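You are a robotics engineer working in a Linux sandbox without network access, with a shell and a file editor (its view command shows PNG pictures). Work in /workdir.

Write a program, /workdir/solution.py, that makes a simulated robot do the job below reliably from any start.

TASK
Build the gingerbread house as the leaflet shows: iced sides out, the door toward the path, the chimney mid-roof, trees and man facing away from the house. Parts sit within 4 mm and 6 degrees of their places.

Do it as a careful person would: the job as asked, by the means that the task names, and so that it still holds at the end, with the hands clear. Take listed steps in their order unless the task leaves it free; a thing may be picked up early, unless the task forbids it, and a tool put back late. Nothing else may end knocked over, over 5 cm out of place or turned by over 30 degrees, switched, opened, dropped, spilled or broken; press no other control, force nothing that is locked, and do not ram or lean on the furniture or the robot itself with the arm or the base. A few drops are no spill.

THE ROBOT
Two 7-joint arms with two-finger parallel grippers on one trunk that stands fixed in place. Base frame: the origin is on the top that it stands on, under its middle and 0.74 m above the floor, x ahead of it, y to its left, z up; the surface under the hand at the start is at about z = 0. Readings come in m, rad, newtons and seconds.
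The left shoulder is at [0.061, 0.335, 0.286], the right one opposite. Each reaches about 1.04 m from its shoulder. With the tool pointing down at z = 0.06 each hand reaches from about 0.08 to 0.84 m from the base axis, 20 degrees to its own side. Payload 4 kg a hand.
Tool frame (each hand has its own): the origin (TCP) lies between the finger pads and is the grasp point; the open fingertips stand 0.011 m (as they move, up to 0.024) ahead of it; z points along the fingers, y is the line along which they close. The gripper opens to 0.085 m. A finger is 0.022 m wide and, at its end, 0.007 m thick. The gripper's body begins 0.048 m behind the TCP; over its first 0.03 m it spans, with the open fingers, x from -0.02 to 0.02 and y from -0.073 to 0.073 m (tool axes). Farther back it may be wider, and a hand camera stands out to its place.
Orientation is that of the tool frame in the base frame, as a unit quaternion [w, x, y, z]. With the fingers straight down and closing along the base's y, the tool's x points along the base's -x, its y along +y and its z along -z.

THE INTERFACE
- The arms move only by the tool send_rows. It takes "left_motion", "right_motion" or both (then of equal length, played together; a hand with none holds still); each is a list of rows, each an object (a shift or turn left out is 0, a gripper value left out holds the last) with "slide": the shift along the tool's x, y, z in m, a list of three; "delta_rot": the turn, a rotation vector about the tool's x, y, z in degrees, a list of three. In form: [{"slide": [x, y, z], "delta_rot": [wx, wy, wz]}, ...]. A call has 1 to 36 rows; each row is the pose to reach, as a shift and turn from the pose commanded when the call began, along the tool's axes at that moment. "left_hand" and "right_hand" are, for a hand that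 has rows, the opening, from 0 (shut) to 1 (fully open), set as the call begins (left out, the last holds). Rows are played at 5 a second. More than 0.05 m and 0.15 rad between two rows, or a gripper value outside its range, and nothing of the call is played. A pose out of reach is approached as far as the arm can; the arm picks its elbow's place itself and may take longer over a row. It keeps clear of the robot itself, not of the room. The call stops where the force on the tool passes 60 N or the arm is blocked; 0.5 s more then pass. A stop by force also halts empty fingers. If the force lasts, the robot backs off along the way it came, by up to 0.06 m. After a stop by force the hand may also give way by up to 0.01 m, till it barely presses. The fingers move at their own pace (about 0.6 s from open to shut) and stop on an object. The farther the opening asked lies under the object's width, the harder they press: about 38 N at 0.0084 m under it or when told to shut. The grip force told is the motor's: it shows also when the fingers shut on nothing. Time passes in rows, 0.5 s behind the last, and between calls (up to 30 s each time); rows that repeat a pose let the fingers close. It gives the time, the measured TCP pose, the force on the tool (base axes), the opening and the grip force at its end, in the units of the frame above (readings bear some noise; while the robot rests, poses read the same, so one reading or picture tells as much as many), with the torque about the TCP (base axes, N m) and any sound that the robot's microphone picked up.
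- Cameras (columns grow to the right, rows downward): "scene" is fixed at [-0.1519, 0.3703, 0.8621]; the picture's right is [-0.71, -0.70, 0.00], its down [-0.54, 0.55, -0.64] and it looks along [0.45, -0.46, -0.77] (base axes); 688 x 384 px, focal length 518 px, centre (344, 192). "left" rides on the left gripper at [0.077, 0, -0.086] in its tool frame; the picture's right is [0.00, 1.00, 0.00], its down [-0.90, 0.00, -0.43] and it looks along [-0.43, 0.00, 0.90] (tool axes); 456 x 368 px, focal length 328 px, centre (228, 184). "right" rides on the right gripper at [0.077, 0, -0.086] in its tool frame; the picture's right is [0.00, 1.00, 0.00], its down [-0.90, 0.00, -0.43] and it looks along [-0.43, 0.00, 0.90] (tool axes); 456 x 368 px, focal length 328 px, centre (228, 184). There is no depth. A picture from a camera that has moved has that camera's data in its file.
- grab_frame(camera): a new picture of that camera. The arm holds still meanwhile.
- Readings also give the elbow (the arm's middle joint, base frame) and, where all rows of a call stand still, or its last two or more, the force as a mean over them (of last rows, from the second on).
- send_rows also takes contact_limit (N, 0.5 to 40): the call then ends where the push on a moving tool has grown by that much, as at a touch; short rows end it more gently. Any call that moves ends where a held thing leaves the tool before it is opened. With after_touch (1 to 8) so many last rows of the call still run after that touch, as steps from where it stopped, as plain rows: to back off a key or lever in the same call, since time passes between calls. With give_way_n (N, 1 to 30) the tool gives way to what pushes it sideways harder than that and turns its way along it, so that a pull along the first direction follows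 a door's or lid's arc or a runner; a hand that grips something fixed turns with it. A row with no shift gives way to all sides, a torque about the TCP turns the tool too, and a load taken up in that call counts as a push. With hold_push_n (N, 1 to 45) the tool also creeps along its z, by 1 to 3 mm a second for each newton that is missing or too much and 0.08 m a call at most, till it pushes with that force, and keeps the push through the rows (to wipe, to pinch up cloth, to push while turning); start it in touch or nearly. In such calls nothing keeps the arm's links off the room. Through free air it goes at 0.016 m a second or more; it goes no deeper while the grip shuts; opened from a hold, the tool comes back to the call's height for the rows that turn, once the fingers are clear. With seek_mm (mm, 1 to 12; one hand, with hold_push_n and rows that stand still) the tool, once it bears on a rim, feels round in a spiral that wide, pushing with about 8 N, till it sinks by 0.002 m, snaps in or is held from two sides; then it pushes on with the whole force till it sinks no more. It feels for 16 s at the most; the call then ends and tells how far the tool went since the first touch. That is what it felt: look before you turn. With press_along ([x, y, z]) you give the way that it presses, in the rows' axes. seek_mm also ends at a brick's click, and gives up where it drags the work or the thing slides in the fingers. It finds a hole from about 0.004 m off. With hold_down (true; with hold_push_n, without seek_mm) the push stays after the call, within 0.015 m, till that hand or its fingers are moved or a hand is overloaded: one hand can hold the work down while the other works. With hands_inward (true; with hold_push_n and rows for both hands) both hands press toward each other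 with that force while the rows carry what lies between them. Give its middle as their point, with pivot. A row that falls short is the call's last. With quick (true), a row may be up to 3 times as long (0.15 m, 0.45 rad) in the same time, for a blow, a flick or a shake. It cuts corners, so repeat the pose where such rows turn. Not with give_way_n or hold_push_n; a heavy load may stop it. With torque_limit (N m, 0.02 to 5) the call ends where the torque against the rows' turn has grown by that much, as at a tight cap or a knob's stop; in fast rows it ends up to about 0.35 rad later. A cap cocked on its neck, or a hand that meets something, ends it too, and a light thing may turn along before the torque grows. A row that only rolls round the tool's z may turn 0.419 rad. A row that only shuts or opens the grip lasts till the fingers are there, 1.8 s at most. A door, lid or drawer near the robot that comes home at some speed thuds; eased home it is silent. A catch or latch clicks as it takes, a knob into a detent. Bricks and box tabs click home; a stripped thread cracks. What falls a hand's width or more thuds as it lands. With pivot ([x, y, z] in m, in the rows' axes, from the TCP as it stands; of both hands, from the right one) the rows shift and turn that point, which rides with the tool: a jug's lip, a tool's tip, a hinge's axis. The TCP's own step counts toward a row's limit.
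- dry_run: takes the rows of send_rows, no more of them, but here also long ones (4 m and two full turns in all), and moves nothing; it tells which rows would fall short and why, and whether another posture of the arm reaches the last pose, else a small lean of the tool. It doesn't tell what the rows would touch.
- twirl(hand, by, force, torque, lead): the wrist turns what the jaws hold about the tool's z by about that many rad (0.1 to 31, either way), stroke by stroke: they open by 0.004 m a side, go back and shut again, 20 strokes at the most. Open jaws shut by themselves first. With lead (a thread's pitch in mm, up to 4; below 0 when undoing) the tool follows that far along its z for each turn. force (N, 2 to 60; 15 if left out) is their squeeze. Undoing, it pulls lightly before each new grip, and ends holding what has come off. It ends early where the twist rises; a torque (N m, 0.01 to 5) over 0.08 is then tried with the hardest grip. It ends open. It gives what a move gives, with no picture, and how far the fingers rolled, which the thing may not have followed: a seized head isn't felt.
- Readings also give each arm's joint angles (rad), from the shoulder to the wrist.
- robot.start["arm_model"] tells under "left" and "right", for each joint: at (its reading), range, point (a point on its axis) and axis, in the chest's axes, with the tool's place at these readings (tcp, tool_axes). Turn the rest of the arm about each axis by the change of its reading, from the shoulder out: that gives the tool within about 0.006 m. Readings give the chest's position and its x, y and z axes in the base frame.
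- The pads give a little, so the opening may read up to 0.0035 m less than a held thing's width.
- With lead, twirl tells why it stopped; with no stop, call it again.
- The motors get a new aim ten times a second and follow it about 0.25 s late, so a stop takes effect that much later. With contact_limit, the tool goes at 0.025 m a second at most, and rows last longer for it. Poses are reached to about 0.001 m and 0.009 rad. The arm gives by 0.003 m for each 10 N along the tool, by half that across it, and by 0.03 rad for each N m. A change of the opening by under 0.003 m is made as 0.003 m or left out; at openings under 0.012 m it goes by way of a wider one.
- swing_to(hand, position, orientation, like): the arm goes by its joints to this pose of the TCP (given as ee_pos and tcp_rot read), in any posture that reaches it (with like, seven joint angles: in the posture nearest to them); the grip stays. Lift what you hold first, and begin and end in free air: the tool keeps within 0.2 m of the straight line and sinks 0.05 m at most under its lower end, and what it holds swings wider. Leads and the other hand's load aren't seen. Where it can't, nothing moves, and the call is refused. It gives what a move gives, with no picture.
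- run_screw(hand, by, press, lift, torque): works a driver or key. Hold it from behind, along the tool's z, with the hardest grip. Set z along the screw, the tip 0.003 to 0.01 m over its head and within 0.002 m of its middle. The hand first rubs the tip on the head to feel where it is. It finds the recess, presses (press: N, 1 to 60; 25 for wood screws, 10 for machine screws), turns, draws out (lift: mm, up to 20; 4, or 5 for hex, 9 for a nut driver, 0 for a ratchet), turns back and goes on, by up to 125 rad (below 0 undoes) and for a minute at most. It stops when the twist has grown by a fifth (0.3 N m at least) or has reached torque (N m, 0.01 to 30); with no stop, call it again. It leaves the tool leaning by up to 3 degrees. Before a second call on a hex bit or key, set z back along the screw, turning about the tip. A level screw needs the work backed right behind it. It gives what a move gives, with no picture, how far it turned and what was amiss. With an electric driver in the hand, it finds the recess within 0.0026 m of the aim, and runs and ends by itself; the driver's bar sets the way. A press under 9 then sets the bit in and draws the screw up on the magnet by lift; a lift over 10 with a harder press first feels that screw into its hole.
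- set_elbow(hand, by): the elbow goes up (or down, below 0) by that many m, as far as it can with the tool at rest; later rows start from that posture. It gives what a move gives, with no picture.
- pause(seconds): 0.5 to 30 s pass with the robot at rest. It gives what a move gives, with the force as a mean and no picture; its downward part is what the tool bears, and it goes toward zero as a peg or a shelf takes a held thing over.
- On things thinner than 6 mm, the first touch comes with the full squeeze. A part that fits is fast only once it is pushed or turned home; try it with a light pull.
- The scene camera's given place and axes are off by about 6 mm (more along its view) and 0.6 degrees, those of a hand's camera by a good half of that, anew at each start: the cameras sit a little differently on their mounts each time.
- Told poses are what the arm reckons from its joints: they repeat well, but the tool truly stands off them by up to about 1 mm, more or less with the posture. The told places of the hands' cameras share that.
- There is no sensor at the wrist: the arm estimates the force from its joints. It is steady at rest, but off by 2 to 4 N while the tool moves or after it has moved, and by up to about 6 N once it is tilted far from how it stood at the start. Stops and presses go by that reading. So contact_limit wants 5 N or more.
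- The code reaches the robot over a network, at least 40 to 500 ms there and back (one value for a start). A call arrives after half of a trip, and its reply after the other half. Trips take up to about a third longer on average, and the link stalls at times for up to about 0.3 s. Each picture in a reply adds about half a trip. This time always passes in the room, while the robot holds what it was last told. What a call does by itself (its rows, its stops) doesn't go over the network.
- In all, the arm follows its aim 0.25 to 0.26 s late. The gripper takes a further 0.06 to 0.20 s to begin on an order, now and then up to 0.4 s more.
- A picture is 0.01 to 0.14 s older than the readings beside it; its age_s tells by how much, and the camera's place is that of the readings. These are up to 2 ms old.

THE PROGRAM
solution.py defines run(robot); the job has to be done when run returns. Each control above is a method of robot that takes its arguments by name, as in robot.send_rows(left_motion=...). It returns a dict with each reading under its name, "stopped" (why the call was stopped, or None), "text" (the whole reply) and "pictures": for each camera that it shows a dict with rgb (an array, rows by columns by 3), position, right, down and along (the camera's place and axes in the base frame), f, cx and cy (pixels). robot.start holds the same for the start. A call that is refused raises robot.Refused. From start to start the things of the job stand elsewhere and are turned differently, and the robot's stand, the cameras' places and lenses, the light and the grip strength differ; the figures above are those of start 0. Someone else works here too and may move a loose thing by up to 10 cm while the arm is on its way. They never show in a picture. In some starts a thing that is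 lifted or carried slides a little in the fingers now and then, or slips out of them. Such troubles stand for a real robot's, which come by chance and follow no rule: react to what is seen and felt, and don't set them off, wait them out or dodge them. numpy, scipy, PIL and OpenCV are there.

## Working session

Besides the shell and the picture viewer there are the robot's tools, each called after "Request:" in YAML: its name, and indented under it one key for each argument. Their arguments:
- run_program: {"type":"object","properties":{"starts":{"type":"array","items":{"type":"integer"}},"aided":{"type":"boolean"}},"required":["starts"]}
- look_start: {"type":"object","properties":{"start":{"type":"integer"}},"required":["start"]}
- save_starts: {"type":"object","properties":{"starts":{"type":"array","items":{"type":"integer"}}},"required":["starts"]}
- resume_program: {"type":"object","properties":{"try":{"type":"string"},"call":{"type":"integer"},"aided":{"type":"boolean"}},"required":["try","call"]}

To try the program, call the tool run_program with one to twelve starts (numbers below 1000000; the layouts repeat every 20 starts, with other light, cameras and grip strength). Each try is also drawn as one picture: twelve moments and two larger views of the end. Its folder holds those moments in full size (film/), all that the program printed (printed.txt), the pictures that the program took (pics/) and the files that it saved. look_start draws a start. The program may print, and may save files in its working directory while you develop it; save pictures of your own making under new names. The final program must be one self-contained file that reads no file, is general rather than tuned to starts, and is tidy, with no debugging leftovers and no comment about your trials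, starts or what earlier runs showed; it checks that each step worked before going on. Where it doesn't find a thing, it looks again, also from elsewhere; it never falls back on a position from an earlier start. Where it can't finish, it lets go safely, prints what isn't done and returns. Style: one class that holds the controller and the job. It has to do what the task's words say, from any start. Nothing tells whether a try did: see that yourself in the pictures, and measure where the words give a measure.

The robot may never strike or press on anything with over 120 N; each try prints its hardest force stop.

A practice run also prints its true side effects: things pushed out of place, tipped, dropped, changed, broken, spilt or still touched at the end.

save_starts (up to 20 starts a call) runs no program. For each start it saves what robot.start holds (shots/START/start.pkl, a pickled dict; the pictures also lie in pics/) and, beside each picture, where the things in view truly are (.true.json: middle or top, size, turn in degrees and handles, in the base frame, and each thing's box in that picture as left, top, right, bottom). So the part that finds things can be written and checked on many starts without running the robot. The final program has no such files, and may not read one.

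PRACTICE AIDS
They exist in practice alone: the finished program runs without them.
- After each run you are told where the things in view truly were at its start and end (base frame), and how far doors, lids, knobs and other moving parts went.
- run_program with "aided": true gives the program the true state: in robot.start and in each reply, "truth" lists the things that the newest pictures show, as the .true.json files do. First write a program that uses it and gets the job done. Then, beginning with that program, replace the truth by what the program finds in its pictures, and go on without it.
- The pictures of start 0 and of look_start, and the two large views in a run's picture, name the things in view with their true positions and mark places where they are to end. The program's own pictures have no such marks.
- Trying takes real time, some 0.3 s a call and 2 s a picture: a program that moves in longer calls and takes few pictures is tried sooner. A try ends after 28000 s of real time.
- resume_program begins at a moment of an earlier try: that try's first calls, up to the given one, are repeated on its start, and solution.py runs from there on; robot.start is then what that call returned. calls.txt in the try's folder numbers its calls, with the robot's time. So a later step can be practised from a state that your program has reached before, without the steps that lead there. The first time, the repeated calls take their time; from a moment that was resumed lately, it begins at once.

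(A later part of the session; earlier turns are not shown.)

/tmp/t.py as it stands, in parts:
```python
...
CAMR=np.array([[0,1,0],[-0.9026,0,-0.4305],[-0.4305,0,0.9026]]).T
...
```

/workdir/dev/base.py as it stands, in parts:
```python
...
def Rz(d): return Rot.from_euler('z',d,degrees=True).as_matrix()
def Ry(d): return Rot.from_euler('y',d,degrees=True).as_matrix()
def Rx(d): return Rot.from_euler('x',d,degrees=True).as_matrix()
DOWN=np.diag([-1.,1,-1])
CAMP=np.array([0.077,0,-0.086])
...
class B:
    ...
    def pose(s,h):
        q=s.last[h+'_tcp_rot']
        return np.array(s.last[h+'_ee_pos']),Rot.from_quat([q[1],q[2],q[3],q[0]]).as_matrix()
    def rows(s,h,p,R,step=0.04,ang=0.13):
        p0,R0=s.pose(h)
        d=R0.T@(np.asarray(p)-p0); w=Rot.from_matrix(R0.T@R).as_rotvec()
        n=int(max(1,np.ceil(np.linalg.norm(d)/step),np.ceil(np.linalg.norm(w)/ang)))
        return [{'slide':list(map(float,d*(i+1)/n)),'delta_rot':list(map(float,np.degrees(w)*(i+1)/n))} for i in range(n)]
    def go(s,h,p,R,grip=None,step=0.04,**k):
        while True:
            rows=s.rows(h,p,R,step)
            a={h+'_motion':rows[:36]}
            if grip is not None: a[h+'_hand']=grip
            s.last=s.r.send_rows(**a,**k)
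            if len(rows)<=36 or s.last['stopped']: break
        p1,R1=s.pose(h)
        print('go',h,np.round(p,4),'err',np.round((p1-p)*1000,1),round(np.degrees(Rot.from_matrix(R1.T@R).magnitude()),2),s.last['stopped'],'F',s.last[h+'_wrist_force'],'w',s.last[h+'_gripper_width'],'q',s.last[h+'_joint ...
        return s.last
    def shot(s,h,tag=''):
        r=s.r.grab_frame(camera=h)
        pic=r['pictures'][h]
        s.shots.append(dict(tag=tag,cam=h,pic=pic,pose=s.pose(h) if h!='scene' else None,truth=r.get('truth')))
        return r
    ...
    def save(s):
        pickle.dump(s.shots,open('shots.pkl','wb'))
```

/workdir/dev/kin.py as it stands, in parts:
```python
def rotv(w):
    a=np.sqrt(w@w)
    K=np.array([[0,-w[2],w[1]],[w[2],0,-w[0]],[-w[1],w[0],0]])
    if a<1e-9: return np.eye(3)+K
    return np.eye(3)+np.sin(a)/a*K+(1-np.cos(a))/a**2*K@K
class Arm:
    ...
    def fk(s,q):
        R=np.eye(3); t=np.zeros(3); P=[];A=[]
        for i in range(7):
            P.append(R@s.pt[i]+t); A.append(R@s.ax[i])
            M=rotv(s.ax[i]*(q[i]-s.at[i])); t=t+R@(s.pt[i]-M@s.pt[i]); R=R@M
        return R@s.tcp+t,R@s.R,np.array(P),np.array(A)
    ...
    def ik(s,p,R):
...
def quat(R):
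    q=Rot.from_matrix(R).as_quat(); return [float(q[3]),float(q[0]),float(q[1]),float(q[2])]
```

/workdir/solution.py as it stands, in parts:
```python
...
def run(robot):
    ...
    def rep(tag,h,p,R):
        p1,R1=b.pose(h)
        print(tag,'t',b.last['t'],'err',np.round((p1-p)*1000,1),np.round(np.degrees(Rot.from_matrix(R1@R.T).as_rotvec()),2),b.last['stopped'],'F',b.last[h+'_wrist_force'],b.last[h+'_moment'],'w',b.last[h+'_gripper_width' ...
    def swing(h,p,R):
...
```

View /workdir/view/a.png

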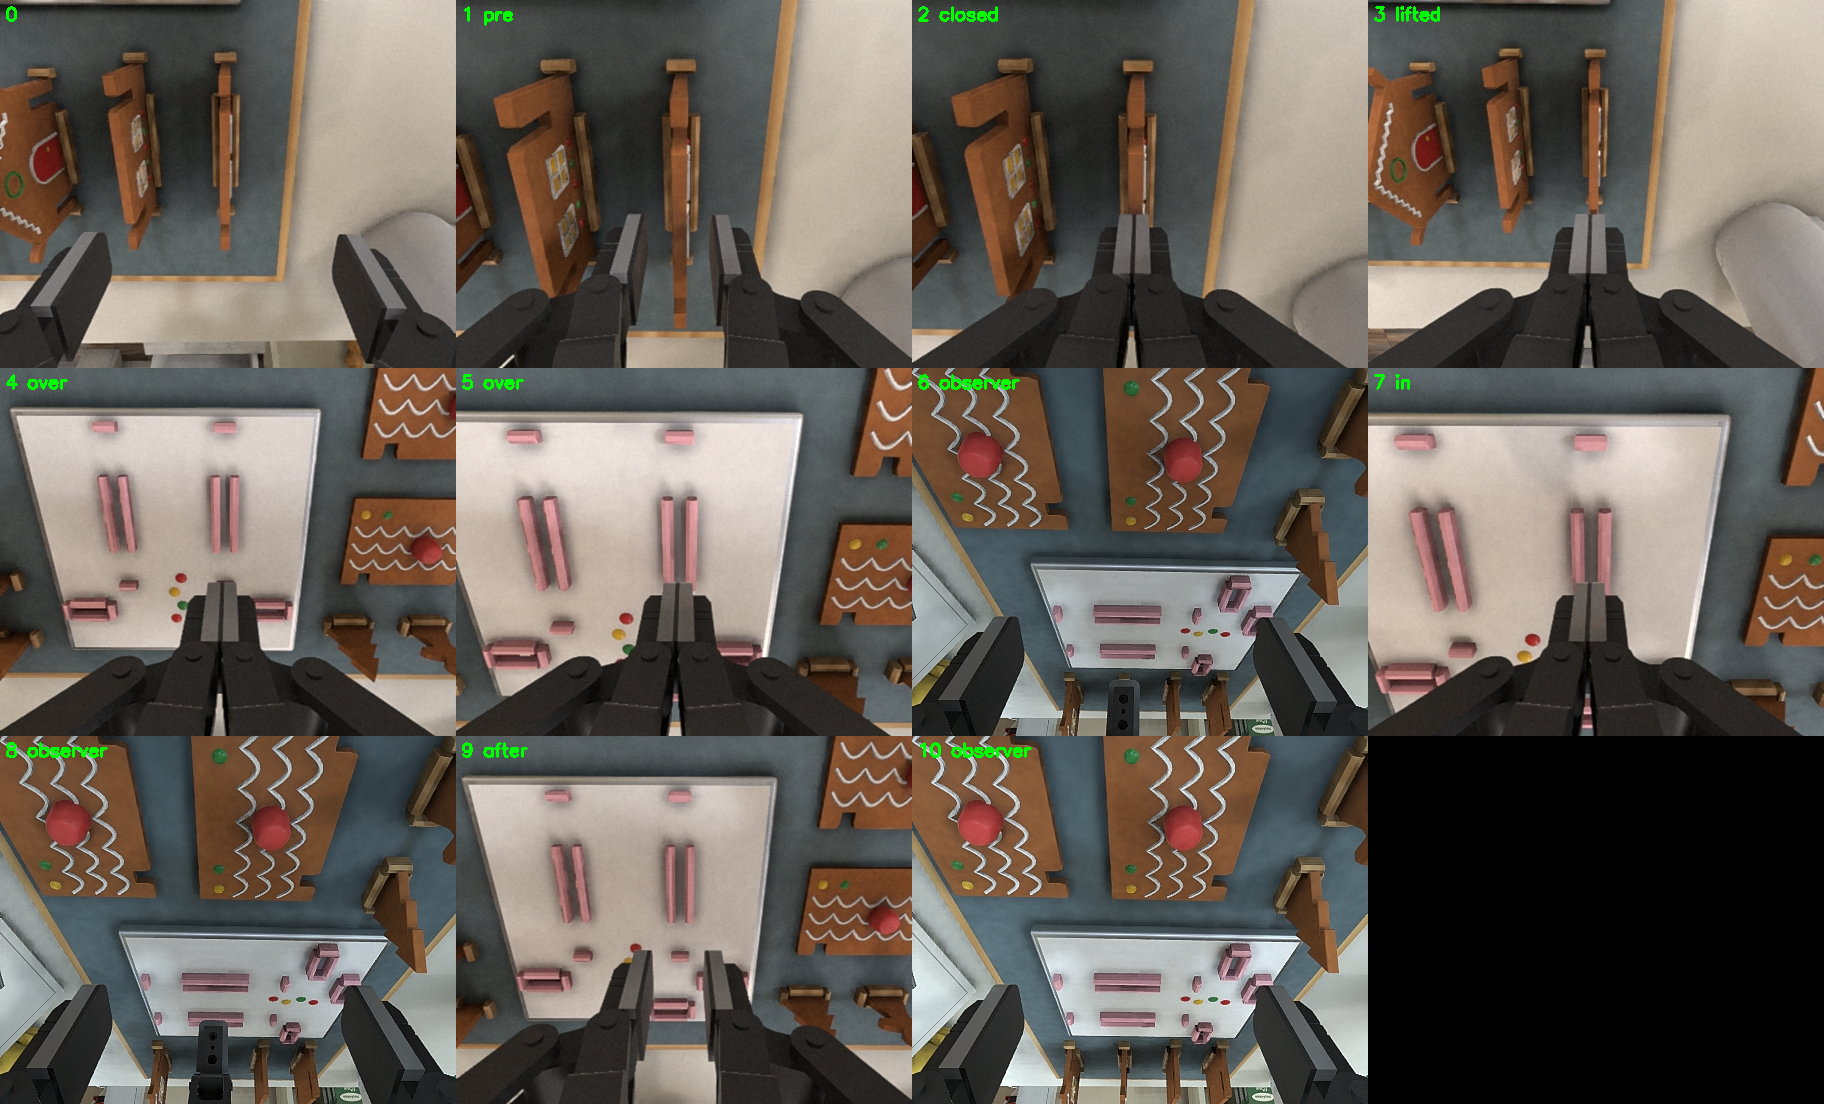

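```bash
cd /workdir && cat > dev/t2.py <<'E'
for h in ('left','right'):
  o=[]
  for s in range(20):
    st=pickle.load(open(f'shots/{s}/start.pkl','rb')); pic=st['pictures'][h]
    Rc=Rot.from_matrix(np.array([pic['right'],pic['down'],pic['along']]).T).as_matrix(); R=Rc@CAMR.T
    q=st[h+'_tcp_rot']; Rt=Rot.from_quat([q[1],q[2],q[3],q[0]]).as_matrix()
    o.append(np.r_[R.T@(pic['position']-st[h+'_ee_pos'])*1000,np.degrees(Rot.from_matrix(Rt.T@R).as_rotvec())])
  o=np.array(o); print(h,o.mean(0).round(2),o.std(0).round(2)); print(o[:6].round(2))
for f in ('003','004','005'):
  S=pickle.load(open(f'runs/{f}_start0/shots.pkl','rb'))
  for h in ('left','right'):
    o=[]
    for s in S:
        if s['cam']!=h: continue
        pic=s['pic'];Rc=Rot.from_matrix(np.array([pic['right'],pic['down'],pic['along']]).T).as_matrix(); R=Rc@CAMR.T
        o.append(np.r_[R.T@(pic['position']-s['pose'][0])*1000,np.degrees(Rot.from_matrix(s['pose'][1].T@R).as_rotvec())])
    o=np.array(o); print(f,h,o.mean(0).round(2),o.std(0).round(2))
    if f=='005': print(o.round(2))
E
cat dev/base.py dev/t2.py > /tmp/t.py; python3 /tmp/t.py
```

```text
left [ 7.648e+01  8.000e-02 -8.632e+01  1.000e-02  2.000e-02 -3.000e-02] [0.76 0.74 0.18 0.07 0.05 0.07]
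[[ 7.570e+01  5.500e-01 -8.642e+01  9.000e-02  6.000e-02 -4.000e-02]
 [ 7.646e+01 -1.050e+00 -8.624e+01 -2.000e-02 -3.000e-02 -1.000e-02]
 [ 7.721e+01 -9.900e-01 -8.619e+01  5.000e-02  1.000e-02  1.000e-02]
 [ 7.598e+01  1.500e-01 -8.632e+01 -7.000e-02 -1.000e-02 -1.800e-01]
 [ 7.640e+01  8.400e-01 -8.642e+01  2.000e-02  1.300e-01  2.000e-02]
 [ 7.591e+01  6.000e-01 -8.589e+01  1.400e-01  1.200e-01  5.000e-02]]
right [ 7.668e+01  2.100e-01 -8.678e+01  0.000e+00  4.000e-02 -1.000e-02] [0.42 0.55 0.19 0.06 0.06 0.06]
[[ 7.655e+01  7.400e-01 -8.704e+01  7.000e-02  8.000e-02 -2.000e-02]
 [ 7.610e+01 -5.600e-01 -8.669e+01 -1.000e-02 -7.000e-02  6.000e-02]
 [ 7.691e+01 -4.600e-01 -8.676e+01  5.000e-02  4.000e-02 -5.000e-02]
 [ 7.640e+01  6.700e-01 -8.650e+01 -7.000e-02  0.000e+00 -4.000e-02]
 [ 7.702e+01  6.300e-01 -8.658e+01  4.000e-02  1.300e-01  0.000e+00]
 [ 7.654e+01  6.700e-01 -8.687e+01  1.100e-01  1.400e-01 -9.000e-02]]
003 left [ 7.566e+01  4.200e-01 -8.649e+01  2.000e-02  2.000e-02  1.000e-02] [0.29 0.39 0.27 0.1  0.11 0.08]
003 right [ 7.607e+01  8.500e-01 -8.659e+01  2.000e-02  4.000e-02  0.000e+00] [0.33 0.21 0.22 0.1  0.05 0.06]
004 left [ 7.668e+01  7.100e-01 -8.635e+01  5.000e-02  2.000e-02  2.000e-02] [0.99 0.35 0.25 0.07 0.07 0.05]
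004 right [ 7.694e+01 -1.400e-01 -8.693e+01 -0.000e+00 -1.000e-02  0.000e+00] [0.59 0.56 0.29 0.07 0.1  0.06]
005 left [ 7.724e+01 -7.800e-01 -8.626e+01 -2.000e-02 -0.000e+00  2.000e-02] [0.8  0.39 0.18 0.06 0.05 0.05]
[[ 7.660e+01 -9.800e-01 -8.621e+01  7.000e-02  7.000e-02  6.000e-02]
 [ 7.628e+01 -1.300e+00 -8.629e+01 -7.000e-02  2.000e-02 -5.000e-02]
 [ 7.637e+01 -9.900e-01 -8.621e+01 -8.000e-02  8.000e-02 -7.000e-02]
 [ 7.661e+01 -1.310e+00 -8.597e+01 -8.000e-02 -4.000e-02  8.000e-02]
 [ 7.789e+01 -5.600e-01 -8.651e+01 -5.000e-02 -1.000e-02  3.000e-02]
 [ 7.807e+01 -4.400e-01 -8.654e+01  3.000e-02 -3.000e-02  5.000e-02]
 [ 7.776e+01 -3.300e-01 -8.614e+01  4.000e-02 -3.000e-02  4.000e-02]
 [ 7.836e+01 -3.100e-01 -8.625e+01 -0.000e+00 -8.000e-02  5.000e-02]]
005 right [ 7.599e+01 -1.200e-01 -8.668e+01 -2.000e-02  1.300e-01  4.000e-02] [0.02 0.05 0.04 0.   0.   0.  ]
[[ 7.598e+01 -1.600e-01 -8.671e+01 -2.000e-02  1.300e-01  4.000e-02]
 [ 7.601e+01 -5.000e-02 -8.662e+01 -2.000e-02  1.200e-01  4.000e-02]
 [ 7.598e+01 -1.600e-01 -8.671e+01 -1.000e-02  1.300e-01  4.000e-02]]
```

```bash
cd /workdir && cat > dev/ex4.py <<'E'
def T(R=np.eye(3),p=(0,0,0)):
    M=np.eye(4); M[:3,:3]=R; M[:3,3]=p; return M
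def up(M,dz): return T(p=(0,0,dz))@M
inv=np.linalg.inv
class X(B):
    def __init__(s,robot):
        B.__init__(s,robot); s.A={h:Arm(robot.start,h) for h in('left','right')}; s.cmd={h:T(*s.pose(h)[::-1]) for h in s.A}
    def now(s,h): return T(*s.pose(h)[::-1])
    def play(s,h,poses,**k):
        while poses:
            I=inv(s.cmd[h]); rows=[]
            for M in poses[:36]:
                D=I@M; w=Rot.from_matrix(D[:3,:3]).as_rotvec(degrees=True)
                if np.linalg.norm(w)>170: break
                rows.append({'slide':D[:3,3].tolist(),'delta_rot':w.tolist()})
            s.last=s.r.send_rows(**{h+'_motion':rows},**k)
            s.cmd[h]=poses[len(rows)-1]; poses=poses[len(rows):]
            e=(s.now(h)-s.cmd[h])[:3,3]*1000
            if s.last['stopped'] or np.linalg.norm(e)>3:
                print('  STOP',s.last['t'],s.last['stopped'],e.round(1),s.last[h+'_wrist_force'],s.last[h+'_joint angles'],s.last[h+'_gripper_width']); s.cmd[h]=s.now(h); return False
            extra=[l for l in s.last['text'].split('\n') if not l.startswith(('left','right','chest','t:'))]
            if extra: print('  EXTRA',extra)
        return True
    def line(s,h,M,step=0.015,**k):
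        M0=s.cmd[h]; w=Rot.from_matrix(M0[:3,:3].T@M[:3,:3]).as_rotvec(); d=M[:3,3]-M0[:3,3]
        n=int(max(1,np.ceil(np.linalg.norm(d)/step),np.ceil(np.linalg.norm(w)/0.1)))
        return s.play(h,[T(M0[:3,:3]@rotv(w*t),M0[:3,3]+d*t) for t in np.arange(1,n+1)/n],**k)
    def cross(s,h,M):
        a=s.A[h]; q0=np.array(s.last[h+'_joint angles']); q1=a.ik(M[:3,3],M[:3,:3])[1]; M0=s.cmd[h]
        F=lambda t:T(*a.fk(q0+t*(q1-q0))[1::-1])
        ts=np.linspace(0,1,21); P=[F(t) for t in ts]
        L=max(max(np.linalg.norm(x[:3,3]-y[:3,3])/0.035,Rot.from_matrix(x[:3,:3].T@y[:3,:3]).magnitude()/0.125) for x,y in zip(P,P[1:]))*20
        n=int(L)+2; out=[]; E0=inv(P[0])@M0
        for t in np.arange(1,n+1)/n:
            Q=F(t)@T(rotv(Rot.from_matrix(E0[:3,:3]).as_rotvec()*(1-t)),E0[:3,3]*(1-t)); Q[2,3]=M0[2,3]+t*(M[2,3]-M0[2,3]); out.append(Q)
        out[-1]=M
        ok=s.play(h,out); print('  cross',h,q1.round(2),s.last[h+'_joint angles']); return ok
    def swing(s,h,M):
        q=s.A[h].ik(M[:3,3],M[:3,:3])[1]
        s.last=s.r.swing_to(hand=h,position=M[:3,3].tolist(),orientation=quat(M[:3,:3]),like=q.tolist()); s.cmd[h]=M
    def grip(s,h,w): s.play(h,[s.cmd[h]],**{h+'_hand':w/0.085})
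    def snap(s,h,tag):
        r=s.shot(h,tag); s.shots[-1].update(w=s.last[h+'_gripper_width'],t=s.last['t']); return r['truth']
PARK={'left':T(Rz(130)@DOWN,(0.27,0.5,0.3)),'right':T(Rz(-130)@DOWN,(0.27,-0.5,0.3))}
def run(robot):
    b=X(robot)
    try: job(b)
    finally: b.save()
def job(b):
    b.swing('right',PARK['right'])
    def camera(h,tgt,dist,yaw,tilt):
        R=Rz(yaw)@Ry(tilt)@DOWN; return T(R,np.array(tgt)-dist*R@CAMR[:,2]-R@CAMP)
    seen={}
    def note(tr):
        for t in tr:
            seen[t['name'].replace('gingerbread ',''),tuple(t['centre'])]=t
    for h,sg in(('left',1),('right',-1)):
        b.swing(h,camera(h,(0.32,sg*0.22,0.02),0.36,sg*25,0)); note(b.snap(h,'survey'))
        b.swing(h,camera(h,(0.32,sg*0.2,0.02),0.36,sg*90,0)); note(b.snap(h,'survey'))
        b.swing(h,camera(h,(0.32,sg*0.02,0.02),0.3,sg*90,10)); note(b.snap(h,'survey'))
        b.swing(h,camera(h,(0.32,sg*0.02,0.02),0.24,sg*180,10)); note(b.snap(h,'survey'))
        b.swing(h,camera(h,(0.32,sg*0.02,0.02),0.24,sg*0,10)); note(b.snap(h,'survey'))
        b.swing(h,PARK[h])
    def get(n): return sorted([t for (k,_),t in seen.items() if k==n],key=lambda t:t['centre'][0])
    def posof(n,t):
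        c=np.array(t['centre']); R=Rz(t['yaw'])
        if n=='roof': return T(R@Rx(-90),[*(c+R@[0,-0.036,0])[:2],0.015])
        return T(R,[c[0],c[1],0.012])
    cb=get('cake board')[0]; C=T(Rz(cb['yaw']),[*cb['centre'][:2],0.022])
    W=get('wall'); RF=get('roof'); TR=get('tree')
    def roof(sg): return T(Rz(90*sg),(0,0.031,0.1))@T(Rx(-52))@T(p=(0,-0.003,-0.0715))
    steps=[('wall',W[1],T(Rz(90),(0.038,0.031,0))),('wall',W[0],T(Rz(-90),(-0.038,0.031,0))),
      ('door gable',get('door gable')[0],T(p=(0,-0.009,0))),('window gable',get('window gable')[0],T(Rz(180),(0,0.071,0))),
      ('roof',RF[0],roof(1)),('roof',RF[1],roof(-1)),('chimney',get('chimney')[0],T(p=(0,0.031,0.096))),
      ('tree',TR[0],T(p=(-0.072,-0.05,0))),('tree',TR[1],T(p=(0.072,-0.05,0))),('man',get('man')[0],T(p=(0.03,-0.08,0)))]
    active=None
    for n,t,G in steps:
        if t['tilt']: continue
        P=posof(n,t); G=C@G
        if n=='roof': gs=[T(Rx(-90)@Rz(a),(0,-0.028,0.034)) for a in (0,90,180,270)]
        else:
            hh={'wall':0.063,'tree':0.062,'man':0.061,'chimney':0.044}.get(n,0.096)
            gs=[T(Rz(a)@DOWN,(0,0,hh)) for a in(0,180)]
        best=None
        for h in b.A:
            for g in gs:
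                r=[b.A[h].ik(M[:3,3],M[:3,:3]) for M in (P@g,G@g,up(G@g,0.08),up(P@g,0.08))]
                if any(x is None for x in r): continue
                c=sum(x[0] for x in r)+0.1*np.abs(r[0][1]-r[1][1]).sum()+(5 if (P@g@[0.1,0,0,1])[0]>0.49 else 0)+(0.2 if (P[1,3]>0)!=(h=='left') else 0)+(2 if n=='roof' and (G@g)[2,0]<-0.1 else 0)
                if best is None or c<best[0]: best=(c,h,g)
        c,h,g=best; print(n,t['centre'],h,round(c,2),b.last['t'])
        if active and active!=h: b.swing(active,PARK[active])
        active=h
        th={'roof':0.019,'chimney':0.024}.get(n,0.006)
        H=0.125 if n in('wall','door gable','window gable') else 0.15
        Hs=max((P@g)[2,3]+H-0.012,(G@g)[2,3]+0.06)
        at=lambda M,z:up(M,z-M[2,3])
        b.swing(h,at(P@g,Hs)); b.line(h,up(P@g,0.07),**{h+'_hand':(th+0.022)/0.085})
        tr=b.snap(h,'hover '+n)
        k=min([x for x in tr if x['name']==t['name']] or [t],key=lambda x:np.linalg.norm(np.subtract(x['centre'],t['centre'])))
        if k['centre']!=t['centre']: print('  MOVED',t['centre'],k['centre'],k['yaw']); P=posof(n,k); b.line(h,up(P@g,0.07))
        b.line(h,P@g,0.01,contact_limit=8); b.grip(h,0); print('  w',b.last[h+'_gripper_width'],b.last[h+'_gripper_force'],b.last[h+'_wrist_force'])
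        def held(tag):
            tr=b.snap(h,tag+' '+n); e=b.now(h)@inv(g); hh={'wall':0.0315,'tree':0.033,'man':0.030,'chimney':0.021}.get(n,0.05)
            c=(e@([0,0,hh,1] if n!='roof' else [0,-0.008,0.036,1]))[:3]
            k=min([x for x in tr if x['name']==t['name']] or [t],key=lambda x:np.linalg.norm(x['centre']-c))
            print('  ',tag,b.last['t'],((k['centre']-c)*1000).round(1),k['yaw'],k['tilt'],k['foot_top_z'],'w',b.last[h+'_gripper_width'],b.last[h+'_wrist_force'])
        b.line(h,up(P@g,0.02),0.006); b.line(h,at(P@g,Hs)); held('lifted')
        b.cross(h,at(G@g,Hs))
        e={'wall':0.016,'roof':0.02,'chimney':0.02,'tree':0.016,'man':0.016}.get(n,0.07)
        b.line(h,up(G@g,e)); held('over')
        b.line(h,up(G@g,-0.003),0.004,contact_limit=6); print('  seat',((b.now(h)-G@g)[:3,3]*1000).round(1),b.last[h+'_wrist_force']); held('seated')
        b.grip(h,th+0.014); b.line(h,b.cmd[h]@T(p=(0,0,-0.05)),0.01); held('released'); b.line(h,at(b.cmd[h],Hs))
    b.swing(active,PARK[active])
    h='left'
    for yaw in (0,90,180): b.swing(h,camera(h,(0.33,0.02,0.08),0.27,yaw,-10)); b.snap(h,'end')
E
cat dev/base.py dev/kin.py dev/ex4.py > solution.py
```

```text
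(no output)
```

Request:
run_program:
  starts: [0]
  aided: true

```text
start 0: the program ran to its end; ended at 397 s after 205 calls; force stops 0; side effects: ginger roof broken; ginger roof broken; ginger chimney broken; ginger tree broken; picture: runs/006_start0/film.png
truly, at the start (base frame, m): cake board middle [0.309, 0.02, 0.022], turned -91.0 degrees; gingerbread wall middle [0.224, 0.212, 0.044], turned -91.0 degrees; gingerbread wall middle [0.284, 0.21, 0.044], turned -91.0 degrees; gingerbread door gable middle [0.349, 0.214, 0.062], turned -91.0 degrees; gingerbread window gable middle [0.419, 0.212, 0.062], turned -91.0 degrees; gingerbread roof middle [0.309, -0.17, 0.023], turned -91.0 degrees; gingerbread roof middle [0.409, -0.173, 0.023], turned -91.0 degrees; gingerbread chimney middle [0.343, -0.302, 0.033], turned -28.0 degrees; gingerbread tree middle [0.231, -0.124, 0.045], turned -91.0 degrees; gingerbread man middle [0.23, -0.191, 0.042], turned -91.0 degrees; gingerbread tree middle [0.228, -0.258, 0.045], turned -91.0 degrees; leaflet middle [0.598, -0.169, 0.133], turned -88.0 degrees; yellow t-shirt middle [0.624, 0.186, 0.035], its own corners (two of the hem, then the upper outer ends) [[0.648, 0.126, 0.001], [0.601, 0.177, 0.001], [0.635, 0.292, 0.001], [0.663, 0.21, 0.001]], the middle of its top edge [0.645, 0.202, 0.077], 17% lying open; parts board middle [0.314, 0.02, 0.011], turned -91.0 degrees
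truly, at the end (base frame, m): cake board middle [0.309, 0.02, 0.022], turned -91.0 degrees; gingerbread wall middle [0.34, 0.056, 0.054], turned 179.0 degrees; gingerbread wall middle [0.339, -0.02, 0.054], turned -1.0 degrees; gingerbread door gable middle [0.3, 0.018, 0.072], turned -91.0 degrees; gingerbread window gable middle [0.381, 0.016, 0.072], turned 89.0 degrees; gingerbread roof middle [0.339, -0.022, 0.104], turned -1.0 degrees; gingerbread roof middle [0.342, 0.06, 0.101], turned 179.0 degrees; gingerbread chimney middle [0.337, 0.003, 0.046], turned -92.0 degrees; gingerbread tree middle [0.257, -0.051, 0.055], turned -91.0 degrees; gingerbread man middle [0.228, -0.009, 0.052], turned -91.0 degrees; gingerbread tree middle [0.26, 0.094, 0.055], turned -91.0 degrees; parts board middle [0.314, 0.02, 0.011], turned -91.0 degrees; leaflet middle [0.598, -0.169, 0.133], turned -88.0 degrees; yellow t-shirt middle [0.624, 0.186, 0.035], its own corners (two of the hem, then the upper outer ends) [[0.648, 0.126, 0.001], [0.601, 0.177, 0.001], [0.635, 0.292, 0.001], [0.663, 0.21, 0.001]], the middle of its top edge [0.645, 0.202, 0.077], 17% lying open
-0.258, 0.045] left 0.63 300.5
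  MOVED [0.228, -0.258, 0.045] [0.228, -0.259, 0.045] -91.0
  w 0.0044 34.4 [-0.3, 0.1, -0.8]
   lifted 315.0 [-0.1  0.7  0.8] -91.0 0 [0.151, 0.217] w 0.0044 [0.0, -0.5, -2.5]
  cross left [0.87 0.13 0.   2.06 0.   0.95 0.72] [0.838, 0.124, -0.026, 2.063, 0.002, 0.948, 0.723]
   over 320.8 [-0.3  1.  -2.9] -91.0 0 [0.034, 0.101] w 0.0044 [0.7, -0.2, -0.5]
  STOP 322.8 stopped in row 5 (left hand): the force on the tool changed by as much as was asked; the commanded pose now lies on the row's line, as far along as the tool got [-0.1  0.1  6.2] [-0.5, -0.5, -0.5] [0.866, 0.394, 0.003, 2.257, -0.007, 0.489, 0.731] 0.0044
  seat [-0.1  0.1  3.2] [-0.5, -0.5, -0.5]
   seated 322.8 [-0.2  1.1 -3.2] -91.0 0 [0.022, 0.088] w 0.0044 [-0.5, -0.5, -0.5]
   released 325.9 [ -0.2   1.  -53.6] -91.0 0 [0.022, 0.088] w 0.02 [0.4, -1.3, -1.2]
tree [0.231, -0.124, 0.045] left 0.26 327.9
  w 0.004 33.7 [-0.8, -0.8, -0.1]
   lifted 340.6 [ 0.1 -0.1 -0.1] -91.0 0 [0.15, 0.216] w 0.0035 [-0.8, 0.3, -0.3]
  cross left [1.09 0.38 0.   1.71 0.   1.05 0.5 ] [1.098, 0.379, 0.014, 1.709, -0.007, 1.052, 0.508]
   over 344.6 [0.2 0.1 0.1] -91.0 0 [0.038, 0.104] w 0.0035 [0.8, 0.1, -0.3]
  STOP 346.7 stopped in row 5 (left hand): the force on the tool changed by as much as was asked; the commanded pose now lies on the row's line, as far along as the tool got [-0.3  0.2  3. ] [-0.1, 0.0, -0.7] [1.084, 0.581, -0.005, 1.878, 0.003, 0.682, 0.497] 0.0035
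  seat [-0.3  0.2  0. ] [-0.1, 0.0, -0.7]
   seated 346.7 [-0.4 -0.1 -0. ] -91.0 0 [0.022, 0.088] w 0.0035 [-0.1, 0.0, -0.7]
   released 349.7 [ -0.4   0.6 -50. ] -91.0 0 [0.022, 0.088] w 0.02 [-0.3, -0.9, -1.9]
man [0.23, -0.191, 0.042] left 0.35 351.8
  w 0.004 34.9 [-1.3, -0.9, 0.6]
   lifted 364.3 [-0.1  0.   0. ] -91.0 0 [0.151, 0.211] w 0.004 [0.0, -0.9, -1.5]
  cross left [1.11 0.27 0.   1.87 0.   1.   0.48] [1.065, 0.274, -0.049, 1.869, 0.014, 0.998, 0.468]
   over 369.0 [0.5 0.4 0.6] -91.0 0 [0.037, 0.098] w 0.004 [-0.1, -1.1, -1.3]
  STOP 371.1 stopped in row 5 (left hand): the force on the tool changed by as much as was asked; the commanded pose now lies on the row's line, as far along as the tool got [-0.3 -0.8  3.1] [-1.3, -0.6, 0.2] [1.093, 0.506, -0.019, 2.046, 0.016, 0.592, 0.468] 0.004
  seat [-0.3 -0.8  0.1] [-1.3, -0.6, 0.2]
   seated 371.1 [-0.1  0.4 -0.1] -91.0 0 [0.022, 0.083] w 0.004 [-1.3, -0.6, 0.2]
   released 374.3 [ -0.5  -0.5 -50.8] -91.0 0 [0.022, 0.083] w 0.02 [0.8, -0.1, -1.5]
```

```bash
cd /workdir; cut -c1-200 runs/006_start0/printed.txt
```

```text
wall [0.284, 0.21, 0.044] right 0.55 69.1
  w 0.0048 34.9 [-1.5, -1.1, 2.7]
   lifted 85.2 [-0.   0.5 -0.3] -91.0 0 [0.126, 0.189] w 0.0048 [-0.2, -0.5, -2.0]
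  cross right [0.84 0.39 0.   1.78 0.   0.97 2.29] [0.529, 0.424, -0.424, 1.777, 0.206, 0.983, 2.087]
   over 90.8 [-1.7 -0.3 -0.1] -1.0 0 [0.038, 0.101] w 0.0048 [-1.0, 0.4, 0.6]
  STOP 93.0 stopped in row 5 (right hand): the force on the tool changed by as much as was asked; the commanded pose now lies on the row's line, as far along as the tool got [-0.2  0.   2.9] [0.9, -0.
  seat [-0.2  0.  -0.1] [0.9, -0.4, 2.3]
   seated 93.0 [-1.1 -0.5  0.6] -1.0 0 [0.022, 0.085] w 0.0048 [0.9, -0.4, 2.3]
   released 96.2 [ -1.1  -0.6 -49.5] -1.0 0 [0.022, 0.085] w 0.02 [0.2, -0.3, -1.4]
wall [0.224, 0.212, 0.044] right 0.43 97.9
  w 0.0048 35.0 [-1.3, 0.2, 0.3]
   lifted 114.5 [-0.3 -0.1  0.3] -91.0 0 [0.125, 0.188] w 0.0044 [-0.2, -1.1, -1.2]
  cross right [ 0.94  0.51  0.    1.58  0.    1.05 -0.96] [1.18, 0.518, 0.367, 1.59, -0.204, 1.068, -0.782]
   over 120.0 [ 0.  -0.4  0.5] 179.0 0 [0.038, 0.102] w 0.0044 [-0.3, 0.5, 1.3]
  STOP 122.3 stopped in row 5 (right hand): the force on the tool changed by as much as was asked; the commanded pose now lies on the row's line, as far along as the tool got [-0.5  0.   2.9] [-0.3, 0
  seat [-0.5  0.  -0.1] [-0.3, 0.4, 1.1]
   seated 122.3 [-0.2 -0.5  0.6] 179.0 0 [0.022, 0.085] w 0.0044 [-0.3, 0.4, 1.1]
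   released 125.5 [ -0.4  -0.3 -49.9] 179.0 0 [0.022, 0.085] w 0.02 [-1.1, 0.4, -2.1]
door gable [0.349, 0.214, 0.062] left 0.2 127.2
  w 0.0048 34.9 [0.1, 0.0, 0.2]
   lifted 155.8 [ 0.3 -1.1 -0.4] -91.0 0 [0.125, 0.225] w 0.0048 [-0.4, -0.6, -1.0]
  cross left [ 0.91  0.29  0.    1.81  0.    1.04 -2.46] [0.778, 0.3, -0.168, 1.805, 0.058, 1.045, -2.519]
   over 159.6 [ 0.2 -0.2 -0.3] -91.0 0 [0.091, 0.191] w 0.0048 [-1.1, -0.2, -0.3]
  STOP 164.6 stopped in row 19 (left hand): the force on the tool changed by as much as was asked; the commanded pose now lies on the row's line, as far along as the tool got [ 0.2 -0.3  3.1] [-1.2, 1
  seat [ 0.2 -0.3  0.1] [-1.2, 1.0, 0.4]
   seated 164.6 [-0.1  0.1 -0.1] -91.0 0 [0.022, 0.122] w 0.0048 [-1.2, 1.0, 0.4]
   released 167.7 [  0.1  -1.  -50. ] -91.0 0 [0.022, 0.122] w 0.02 [0.7, 0.7, -0.3]
window gable [0.419, 0.212, 0.062] left 0.36 169.4
  w 0.0048 35.0 [0.0, -0.1, -0.8]
   lifted 181.9 [ 0.4 -0.2 -0. ] -91.0 0 [0.125, 0.225] w 0.0048 [0.1, 0.8, -1.1]
  cross left [0.77 0.4  0.   1.63 0.   1.1  0.82] [0.304, 0.504, -0.709, 1.616, 0.354, 1.154, 0.494]
   over 190.2 [ 0.  -0.9  0.4] 89.0 0 [0.092, 0.192] w 0.0048 [0.1, -0.4, -0.2]
  STOP 195.2 stopped in row 19 (left hand): the force on the tool changed by as much as was asked; the commanded pose now lies on the row's line, as far along as the tool got [0.2 0.  2.9] [0.5, 0.5, 
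  seat [ 0.2  0.  -0.1] [0.5, 0.5, 1.2]
   seated 195.2 [-0.3 -0.9  0.1] 89.0 0 [0.022, 0.122] w 0.0048 [0.5, 0.5, 1.2]
   released 198.2 [ -0.2  -0.8 -49.6] 89.0 0 [0.022, 0.122] w 0.02 [0.4, -0.6, 0.1]
roof [0.309, -0.17, 0.023] left 0.68 199.9
  w 0.0152 37.2 [-0.4, -0.3, -1.4]
   lifted 213.7 [ 0.2 -0.3  0.4] -91.0 0 [0.152, 0.175] w 0.0136 [0.3, -0.8, -0.1]
  cross left [ 1.26  0.9   0.35  1.1   0.1   1.73 -0.96] [1.326, 0.916, 0.501, 1.105, 0.012, 1.724, -0.881]
   over 219.1 [-0.5 -0.6 -0.2] -1.0 38 [0.097, 0.16] w 0.0136 [0.1, 0.2, -0.2]
  seat [-0.1 -1.4 -1.7] [-0.2, -2.2, 2.1]
   seated 221.2 [-0.2  0.7 -0.1] -1.0 39 [0.076, 0.139] w 0.0136 [-0.2, -2.2, 2.1]
   released 224.3 [ -0.   26.8 -41.4] -1.0 40 [0.072, 0.135] w 0.0332 [-0.1, -1.0, 0.9]
roof [0.409, -0.173, 0.023] right 1.7 225.6
  w 0.0141 37.4 [-1.2, -0.1, 1.3]
   lifted 248.1 [-0.8 -0.   0.8] -91.0 0 [0.153, 0.175] w 0.0103 [-1.1, 1.1, -2.2]
  cross right [ 1.25  1.    0.35  0.88  0.06  1.87 -0.98] [1.283, 1.005, 0.438, 0.885, 0.009, 1.859, -0.948]
   over 253.6 [ 0.6 -2.3 -1.7] 179.0 39 [0.094, 0.159] w 0.0103 [-0.9, -0.6, 3.4]
  seat [ 0.2  1.1 -1.8] [-2.1, 2.8, 6.5]
   seated 255.8 [ 0.1 -1.3 -2. ] 178.0 40 [0.073, 0.137] w 0.0103 [-2.1, 2.8, 6.5]
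   released 259.5 [ -0.  -24.8 -44.4] 179.0 40 [0.069, 0.132] w 0.0328 [-2.0, -0.5, 1.3]
chimney [0.343, -0.302, 0.033] left 0.61 260.9
  w 0.0165 37.5 [-0.3, -0.1, 0.5]
   lifted 288.7 [ 0.1 -0.2 -0.4] -28.0 0 [0.177, 0.219] w 0.0147 [0.2, 1.1, -1.8]
  cross left [0.83 0.34 0.   1.73 0.   1.07 0.75] [0.929, 0.339, 0.126, 1.733, -0.047, 1.068, 0.806]
   over 294.1 [ 0.4 -0.8 -0.4] -91.0 0 [0.137, 0.179] w 0.0147 [-0.5, -0.1, -0.4]
  seat [ 0.1  0.2 -2.2] [1.0, 0.5, 1.6]
   seated 296.2 [-0.1 -0.7 -0.8] -91.0 0 [0.115, 0.158] w 0.0147 [1.0, 0.5, 1.6]
   released 299.4 [  -2.6  -16.9 -140. ] -93.0 14 [0.022, 0.07] w 0.0381 [0.2, -0.3, -1.3]
tree [0.228, -0.258, 0.045] left 0.63 300.5
  MOVED [0.228, -0.258, 0.045] [0.228, -0.259, 0.045] -91.0
  w 0.0044 34.4 [-0.3, 0.1, -0.8]
   lifted 315.0 [-0.1  0.7  0.8] -91.0 0 [0.151, 0.217] w 0.0044 [0.0, -0.5, -2.5]
  cross left [0.87 0.13 0.   2.06 0.   0.95 0.72] [0.838, 0.124, -0.026, 2.063, 0.002, 0.948, 0.723]
   over 320.8 [-0.3  1.  -2.9] -91.0 0 [0.034, 0.101] w 0.0044 [0.7, -0.2, -0.5]
  STOP 322.8 stopped in row 5 (left hand): the force on the tool changed by as much as was asked; the commanded pose now lies on the row's line, as far along as the tool got [-0.1  0.1  6.2] [-0.5, -0
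  seat [-0.1  0.1  3.2] [-0.5, -0.5, -0.5]
   seated 322.8 [-0.2  1.1 -3.2] -91.0 0 [0.022, 0.088] w 0.0044 [-0.5, -0.5, -0.5]
   released 325.9 [ -0.2   1.  -53.6] -91.0 0 [0.022, 0.088] w 0.02 [0.4, -1.3, -1.2]
tree [0.231, -0.124, 0.045] left 0.26 327.9
  w 0.004 33.7 [-0.8, -0.8, -0.1]
   lifted 340.6 [ 0.1 -0.1 -0.1] -91.0 0 [0.15, 0.216] w 0.0035 [-0.8, 0.3, -0.3]
  cross left [1.09 0.38 0.   1.71 0.   1.05 0.5 ] [1.098, 0.379, 0.014, 1.709, -0.007, 1.052, 0.508]
   over 344.6 [0.2 0.1 0.1] -91.0 0 [0.038, 0.104] w 0.0035 [0.8, 0.1, -0.3]
  STOP 346.7 stopped in row 5 (left hand): the force on the tool changed by as much as was asked; the commanded pose now lies on the row's line, as far along as the tool got [-0.3  0.2  3. ] [-0.1, 0.
  seat [-0.3  0.2  0. ] [-0.1, 0.0, -0.7]
   seated 346.7 [-0.4 -0.1 -0. ] -91.0 0 [0.022, 0.088] w 0.0035 [-0.1, 0.0, -0.7]
   released 349.7 [ -0.4   0.6 -50. ] -91.0 0 [0.022, 0.088] w 0.02 [-0.3, -0.9, -1.9]
man [0.23, -0.191, 0.042] left 0.35 351.8
  w 0.004 34.9 [-1.3, -0.9, 0.6]
   lifted 364.3 [-0.1  0.   0. ] -91.0 0 [0.151, 0.211] w 0.004 [0.0, -0.9, -1.5]
  cross left [1.11 0.27 0.   1.87 0.   1.   0.48] [1.065, 0.274, -0.049, 1.869, 0.014, 0.998, 0.468]
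   over 369.0 [0.5 0.4 0.6] -91.0 0 [0.037, 0.098] w 0.004 [-0.1, -1.1, -1.3]
  STOP 371.1 stopped in row 5 (left hand): the force on the tool changed by as much as was asked; the commanded pose now lies on the row's line, as far along as the tool got [-0.3 -0.8  3.1] [-1.3, -0
  seat [-0.3 -0.8  0.1] [-1.3, -0.6, 0.2]
   seated 371.1 [-0.1  0.4 -0.1] -91.0 0 [0.022, 0.083] w 0.004 [-1.3, -0.6, 0.2]
   released 374.3 [ -0.5  -0.5 -50.8] -91.0 0 [0.022, 0.083] w 0.02 [0.8, -0.1, -1.5]
```

View /workdir/runs/006_start0/film.png

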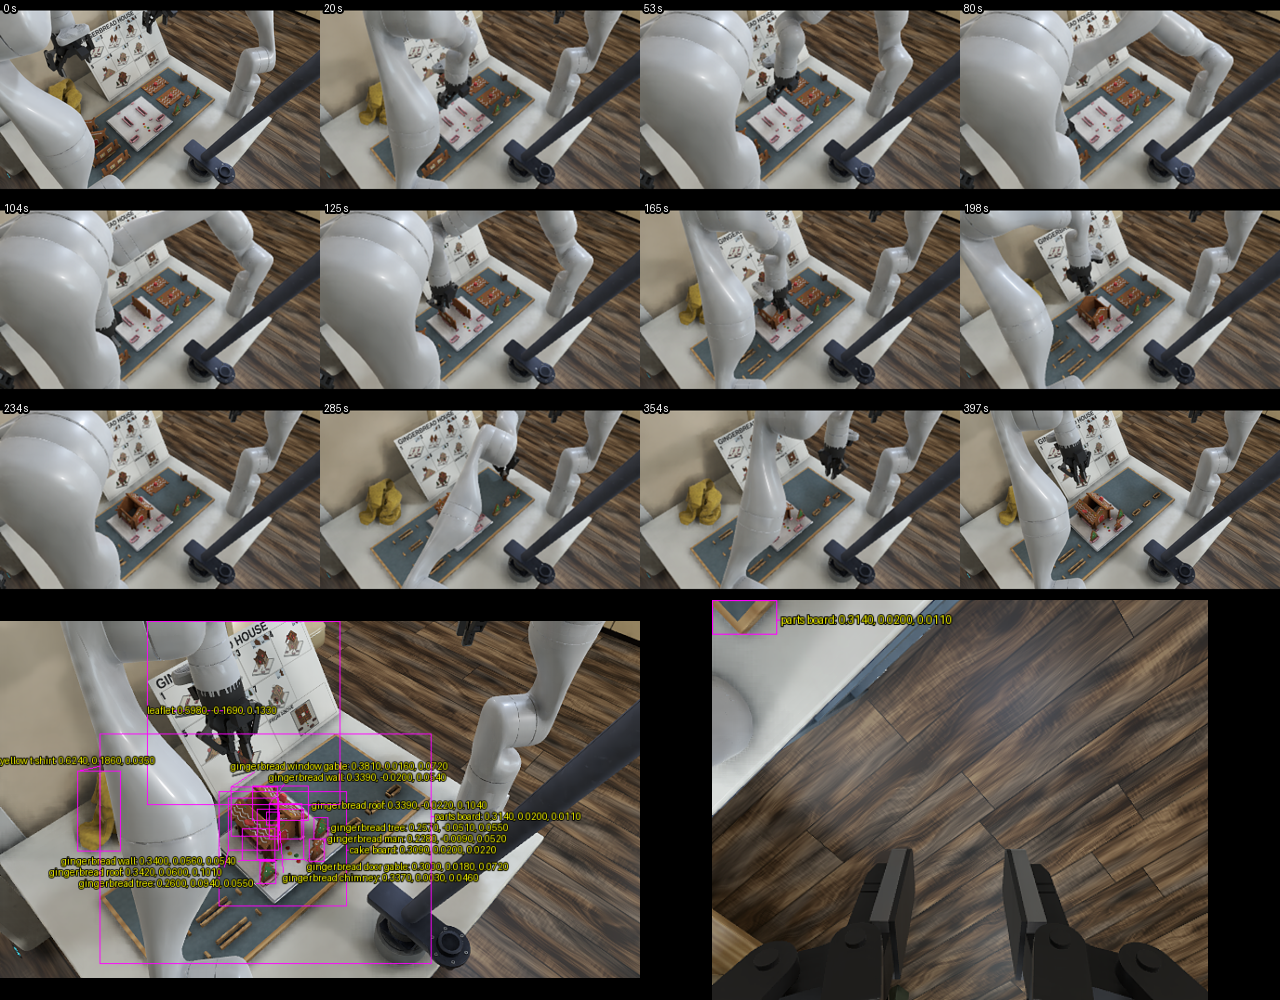

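```bash
cd /workdir; python3 -m dev.show runs/006_start0 "list(range(30,45))+[60,61,62]" 6 0.75
```

```text
(no output)
```

View /workdir/view/a.png

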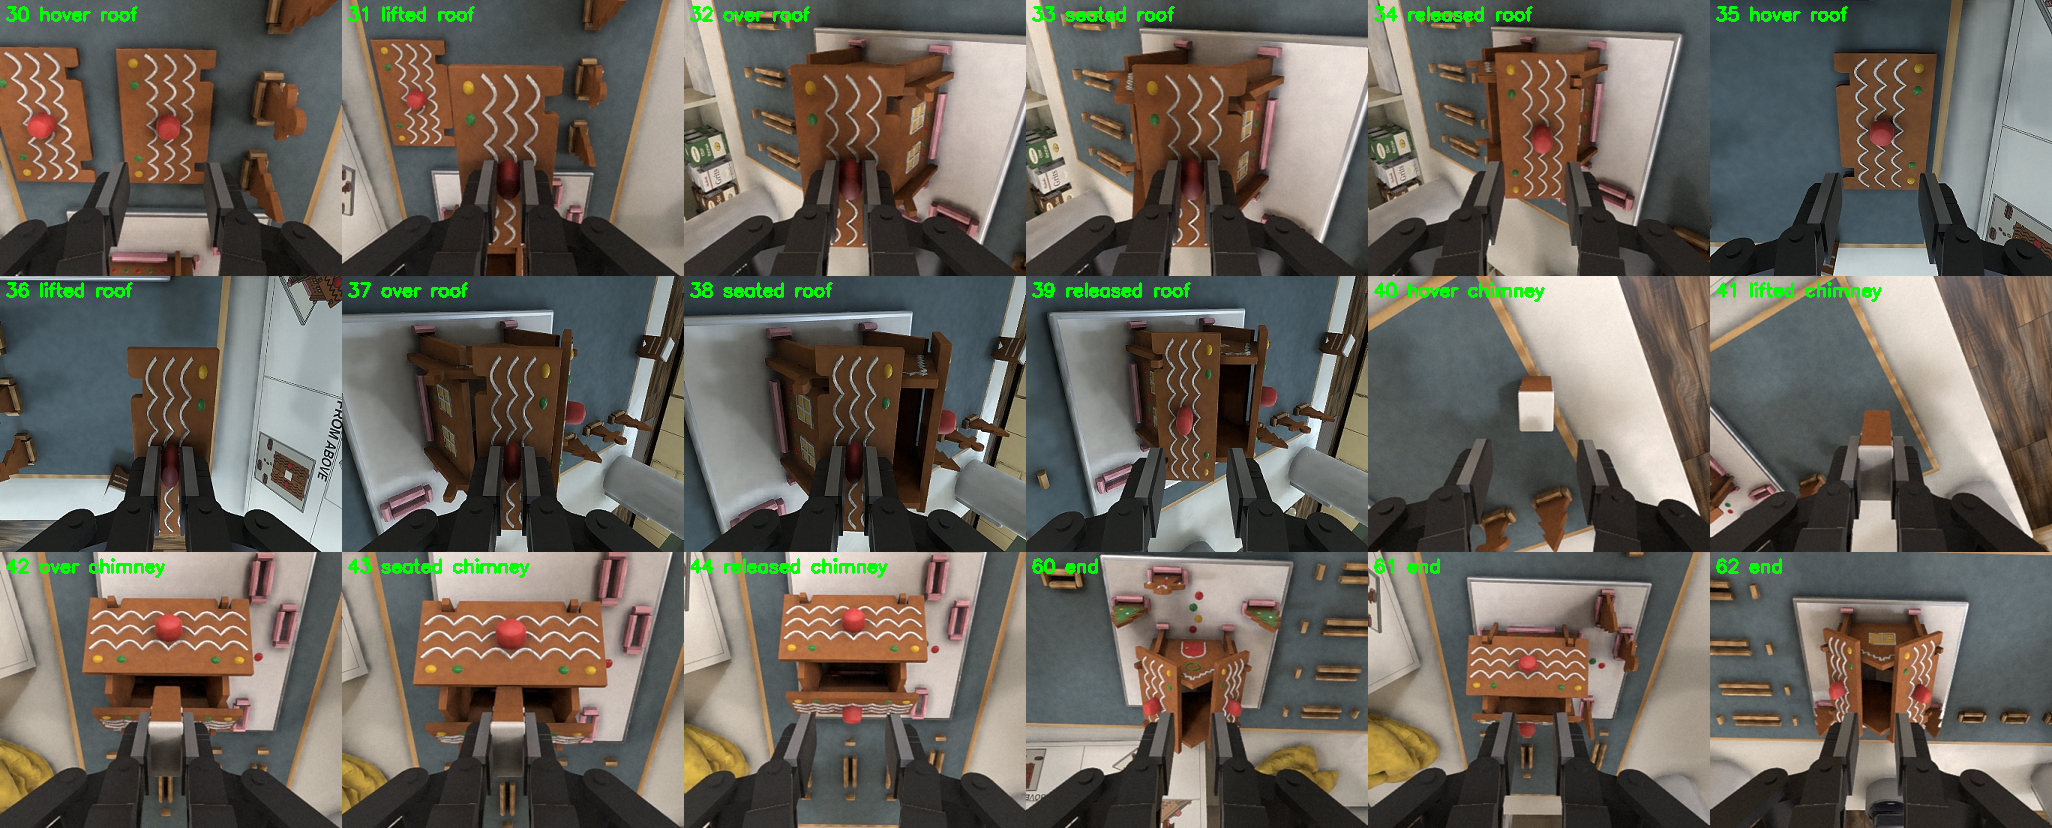

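```bash
cd /workdir && sed -n '1,/^def job/p' dev/ex4.py > dev/xlib.py && cat > dev/ex5.py <<'E'
    def camera(h,tgt,dist,yaw,tilt):
        R=Rz(yaw)@Ry(tilt)@DOWN; return T(R,np.array(tgt)-dist*R@CAMR[:,2]-R@CAMP)
    seen={t['name'].replace('gingerbread ','')+str(t['centre']):t for t in b.r.start['truth']}
    def get(n): return sorted([t for k,t in seen.items() if k.startswith(n)],key=lambda t:t['centre'][0])
    b.swing('right',PARK['right'])
    h='left'
    for n,t,th,z in (('wall',get('wall')[1],6,0.075),('tree',max(get('tree'),key=lambda t:t['centre'][1]),6,0.074),('roof',get('roof')[0],19,0.043),('chimney',get('chimney')[0],24,0.056)):
        c=np.array(t['centre'])
        if n=='roof': c=np.array(t['handles'][0])
        if n=='chimney': b.swing('left',PARK['left']); h='right'
        R=Rz(t['yaw']+(180 if h=='left' else 180))@DOWN
        M=T(R,[c[0],c[1],z]); b.swing(h,up(M,0.12)); b.line(h,M,**{h+'_hand':(th+20)/85})
        for u in (-0.5,0.5,1,1.5,2,2.5,3,4,5):
            b.grip(h,(th-u)/1000); r0=(b.last[h+'_gripper_width'],b.last[h+'_gripper_force']); b.last=b.r.pause(seconds=1.0)
            print(n,u,r0,b.last[h+'_gripper_width'],b.last[h+'_gripper_force'],b.last[h+'_wrist_force'])
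            b.grip(h,(th+10)/1000)
        b.line(h,up(M,0.12))
    if abs(get('wall')[0]['centre'][0]-0.224)<1e-4:
        b.swing('right',T(Ry(0)@Rz(-90)@Ry(-64.5)@DOWN,(0.33,-0.2,0.2)))
        b.swing('right',T(Rz(90)@Ry(-64.5)@DOWN,(0.33,-0.2,0.27))) if 0 else None
E
cat dev/base.py dev/kin.py dev/xlib.py dev/ex5.py | head -n -3 > solution.py; tail -3 solution.py
```

```text
            print(n,u,r0,b.last[h+'_gripper_width'],b.last[h+'_gripper_force'],b.last[h+'_wrist_force'])
            b.grip(h,(th+10)/1000)
        b.line(h,up(M,0.12))
```

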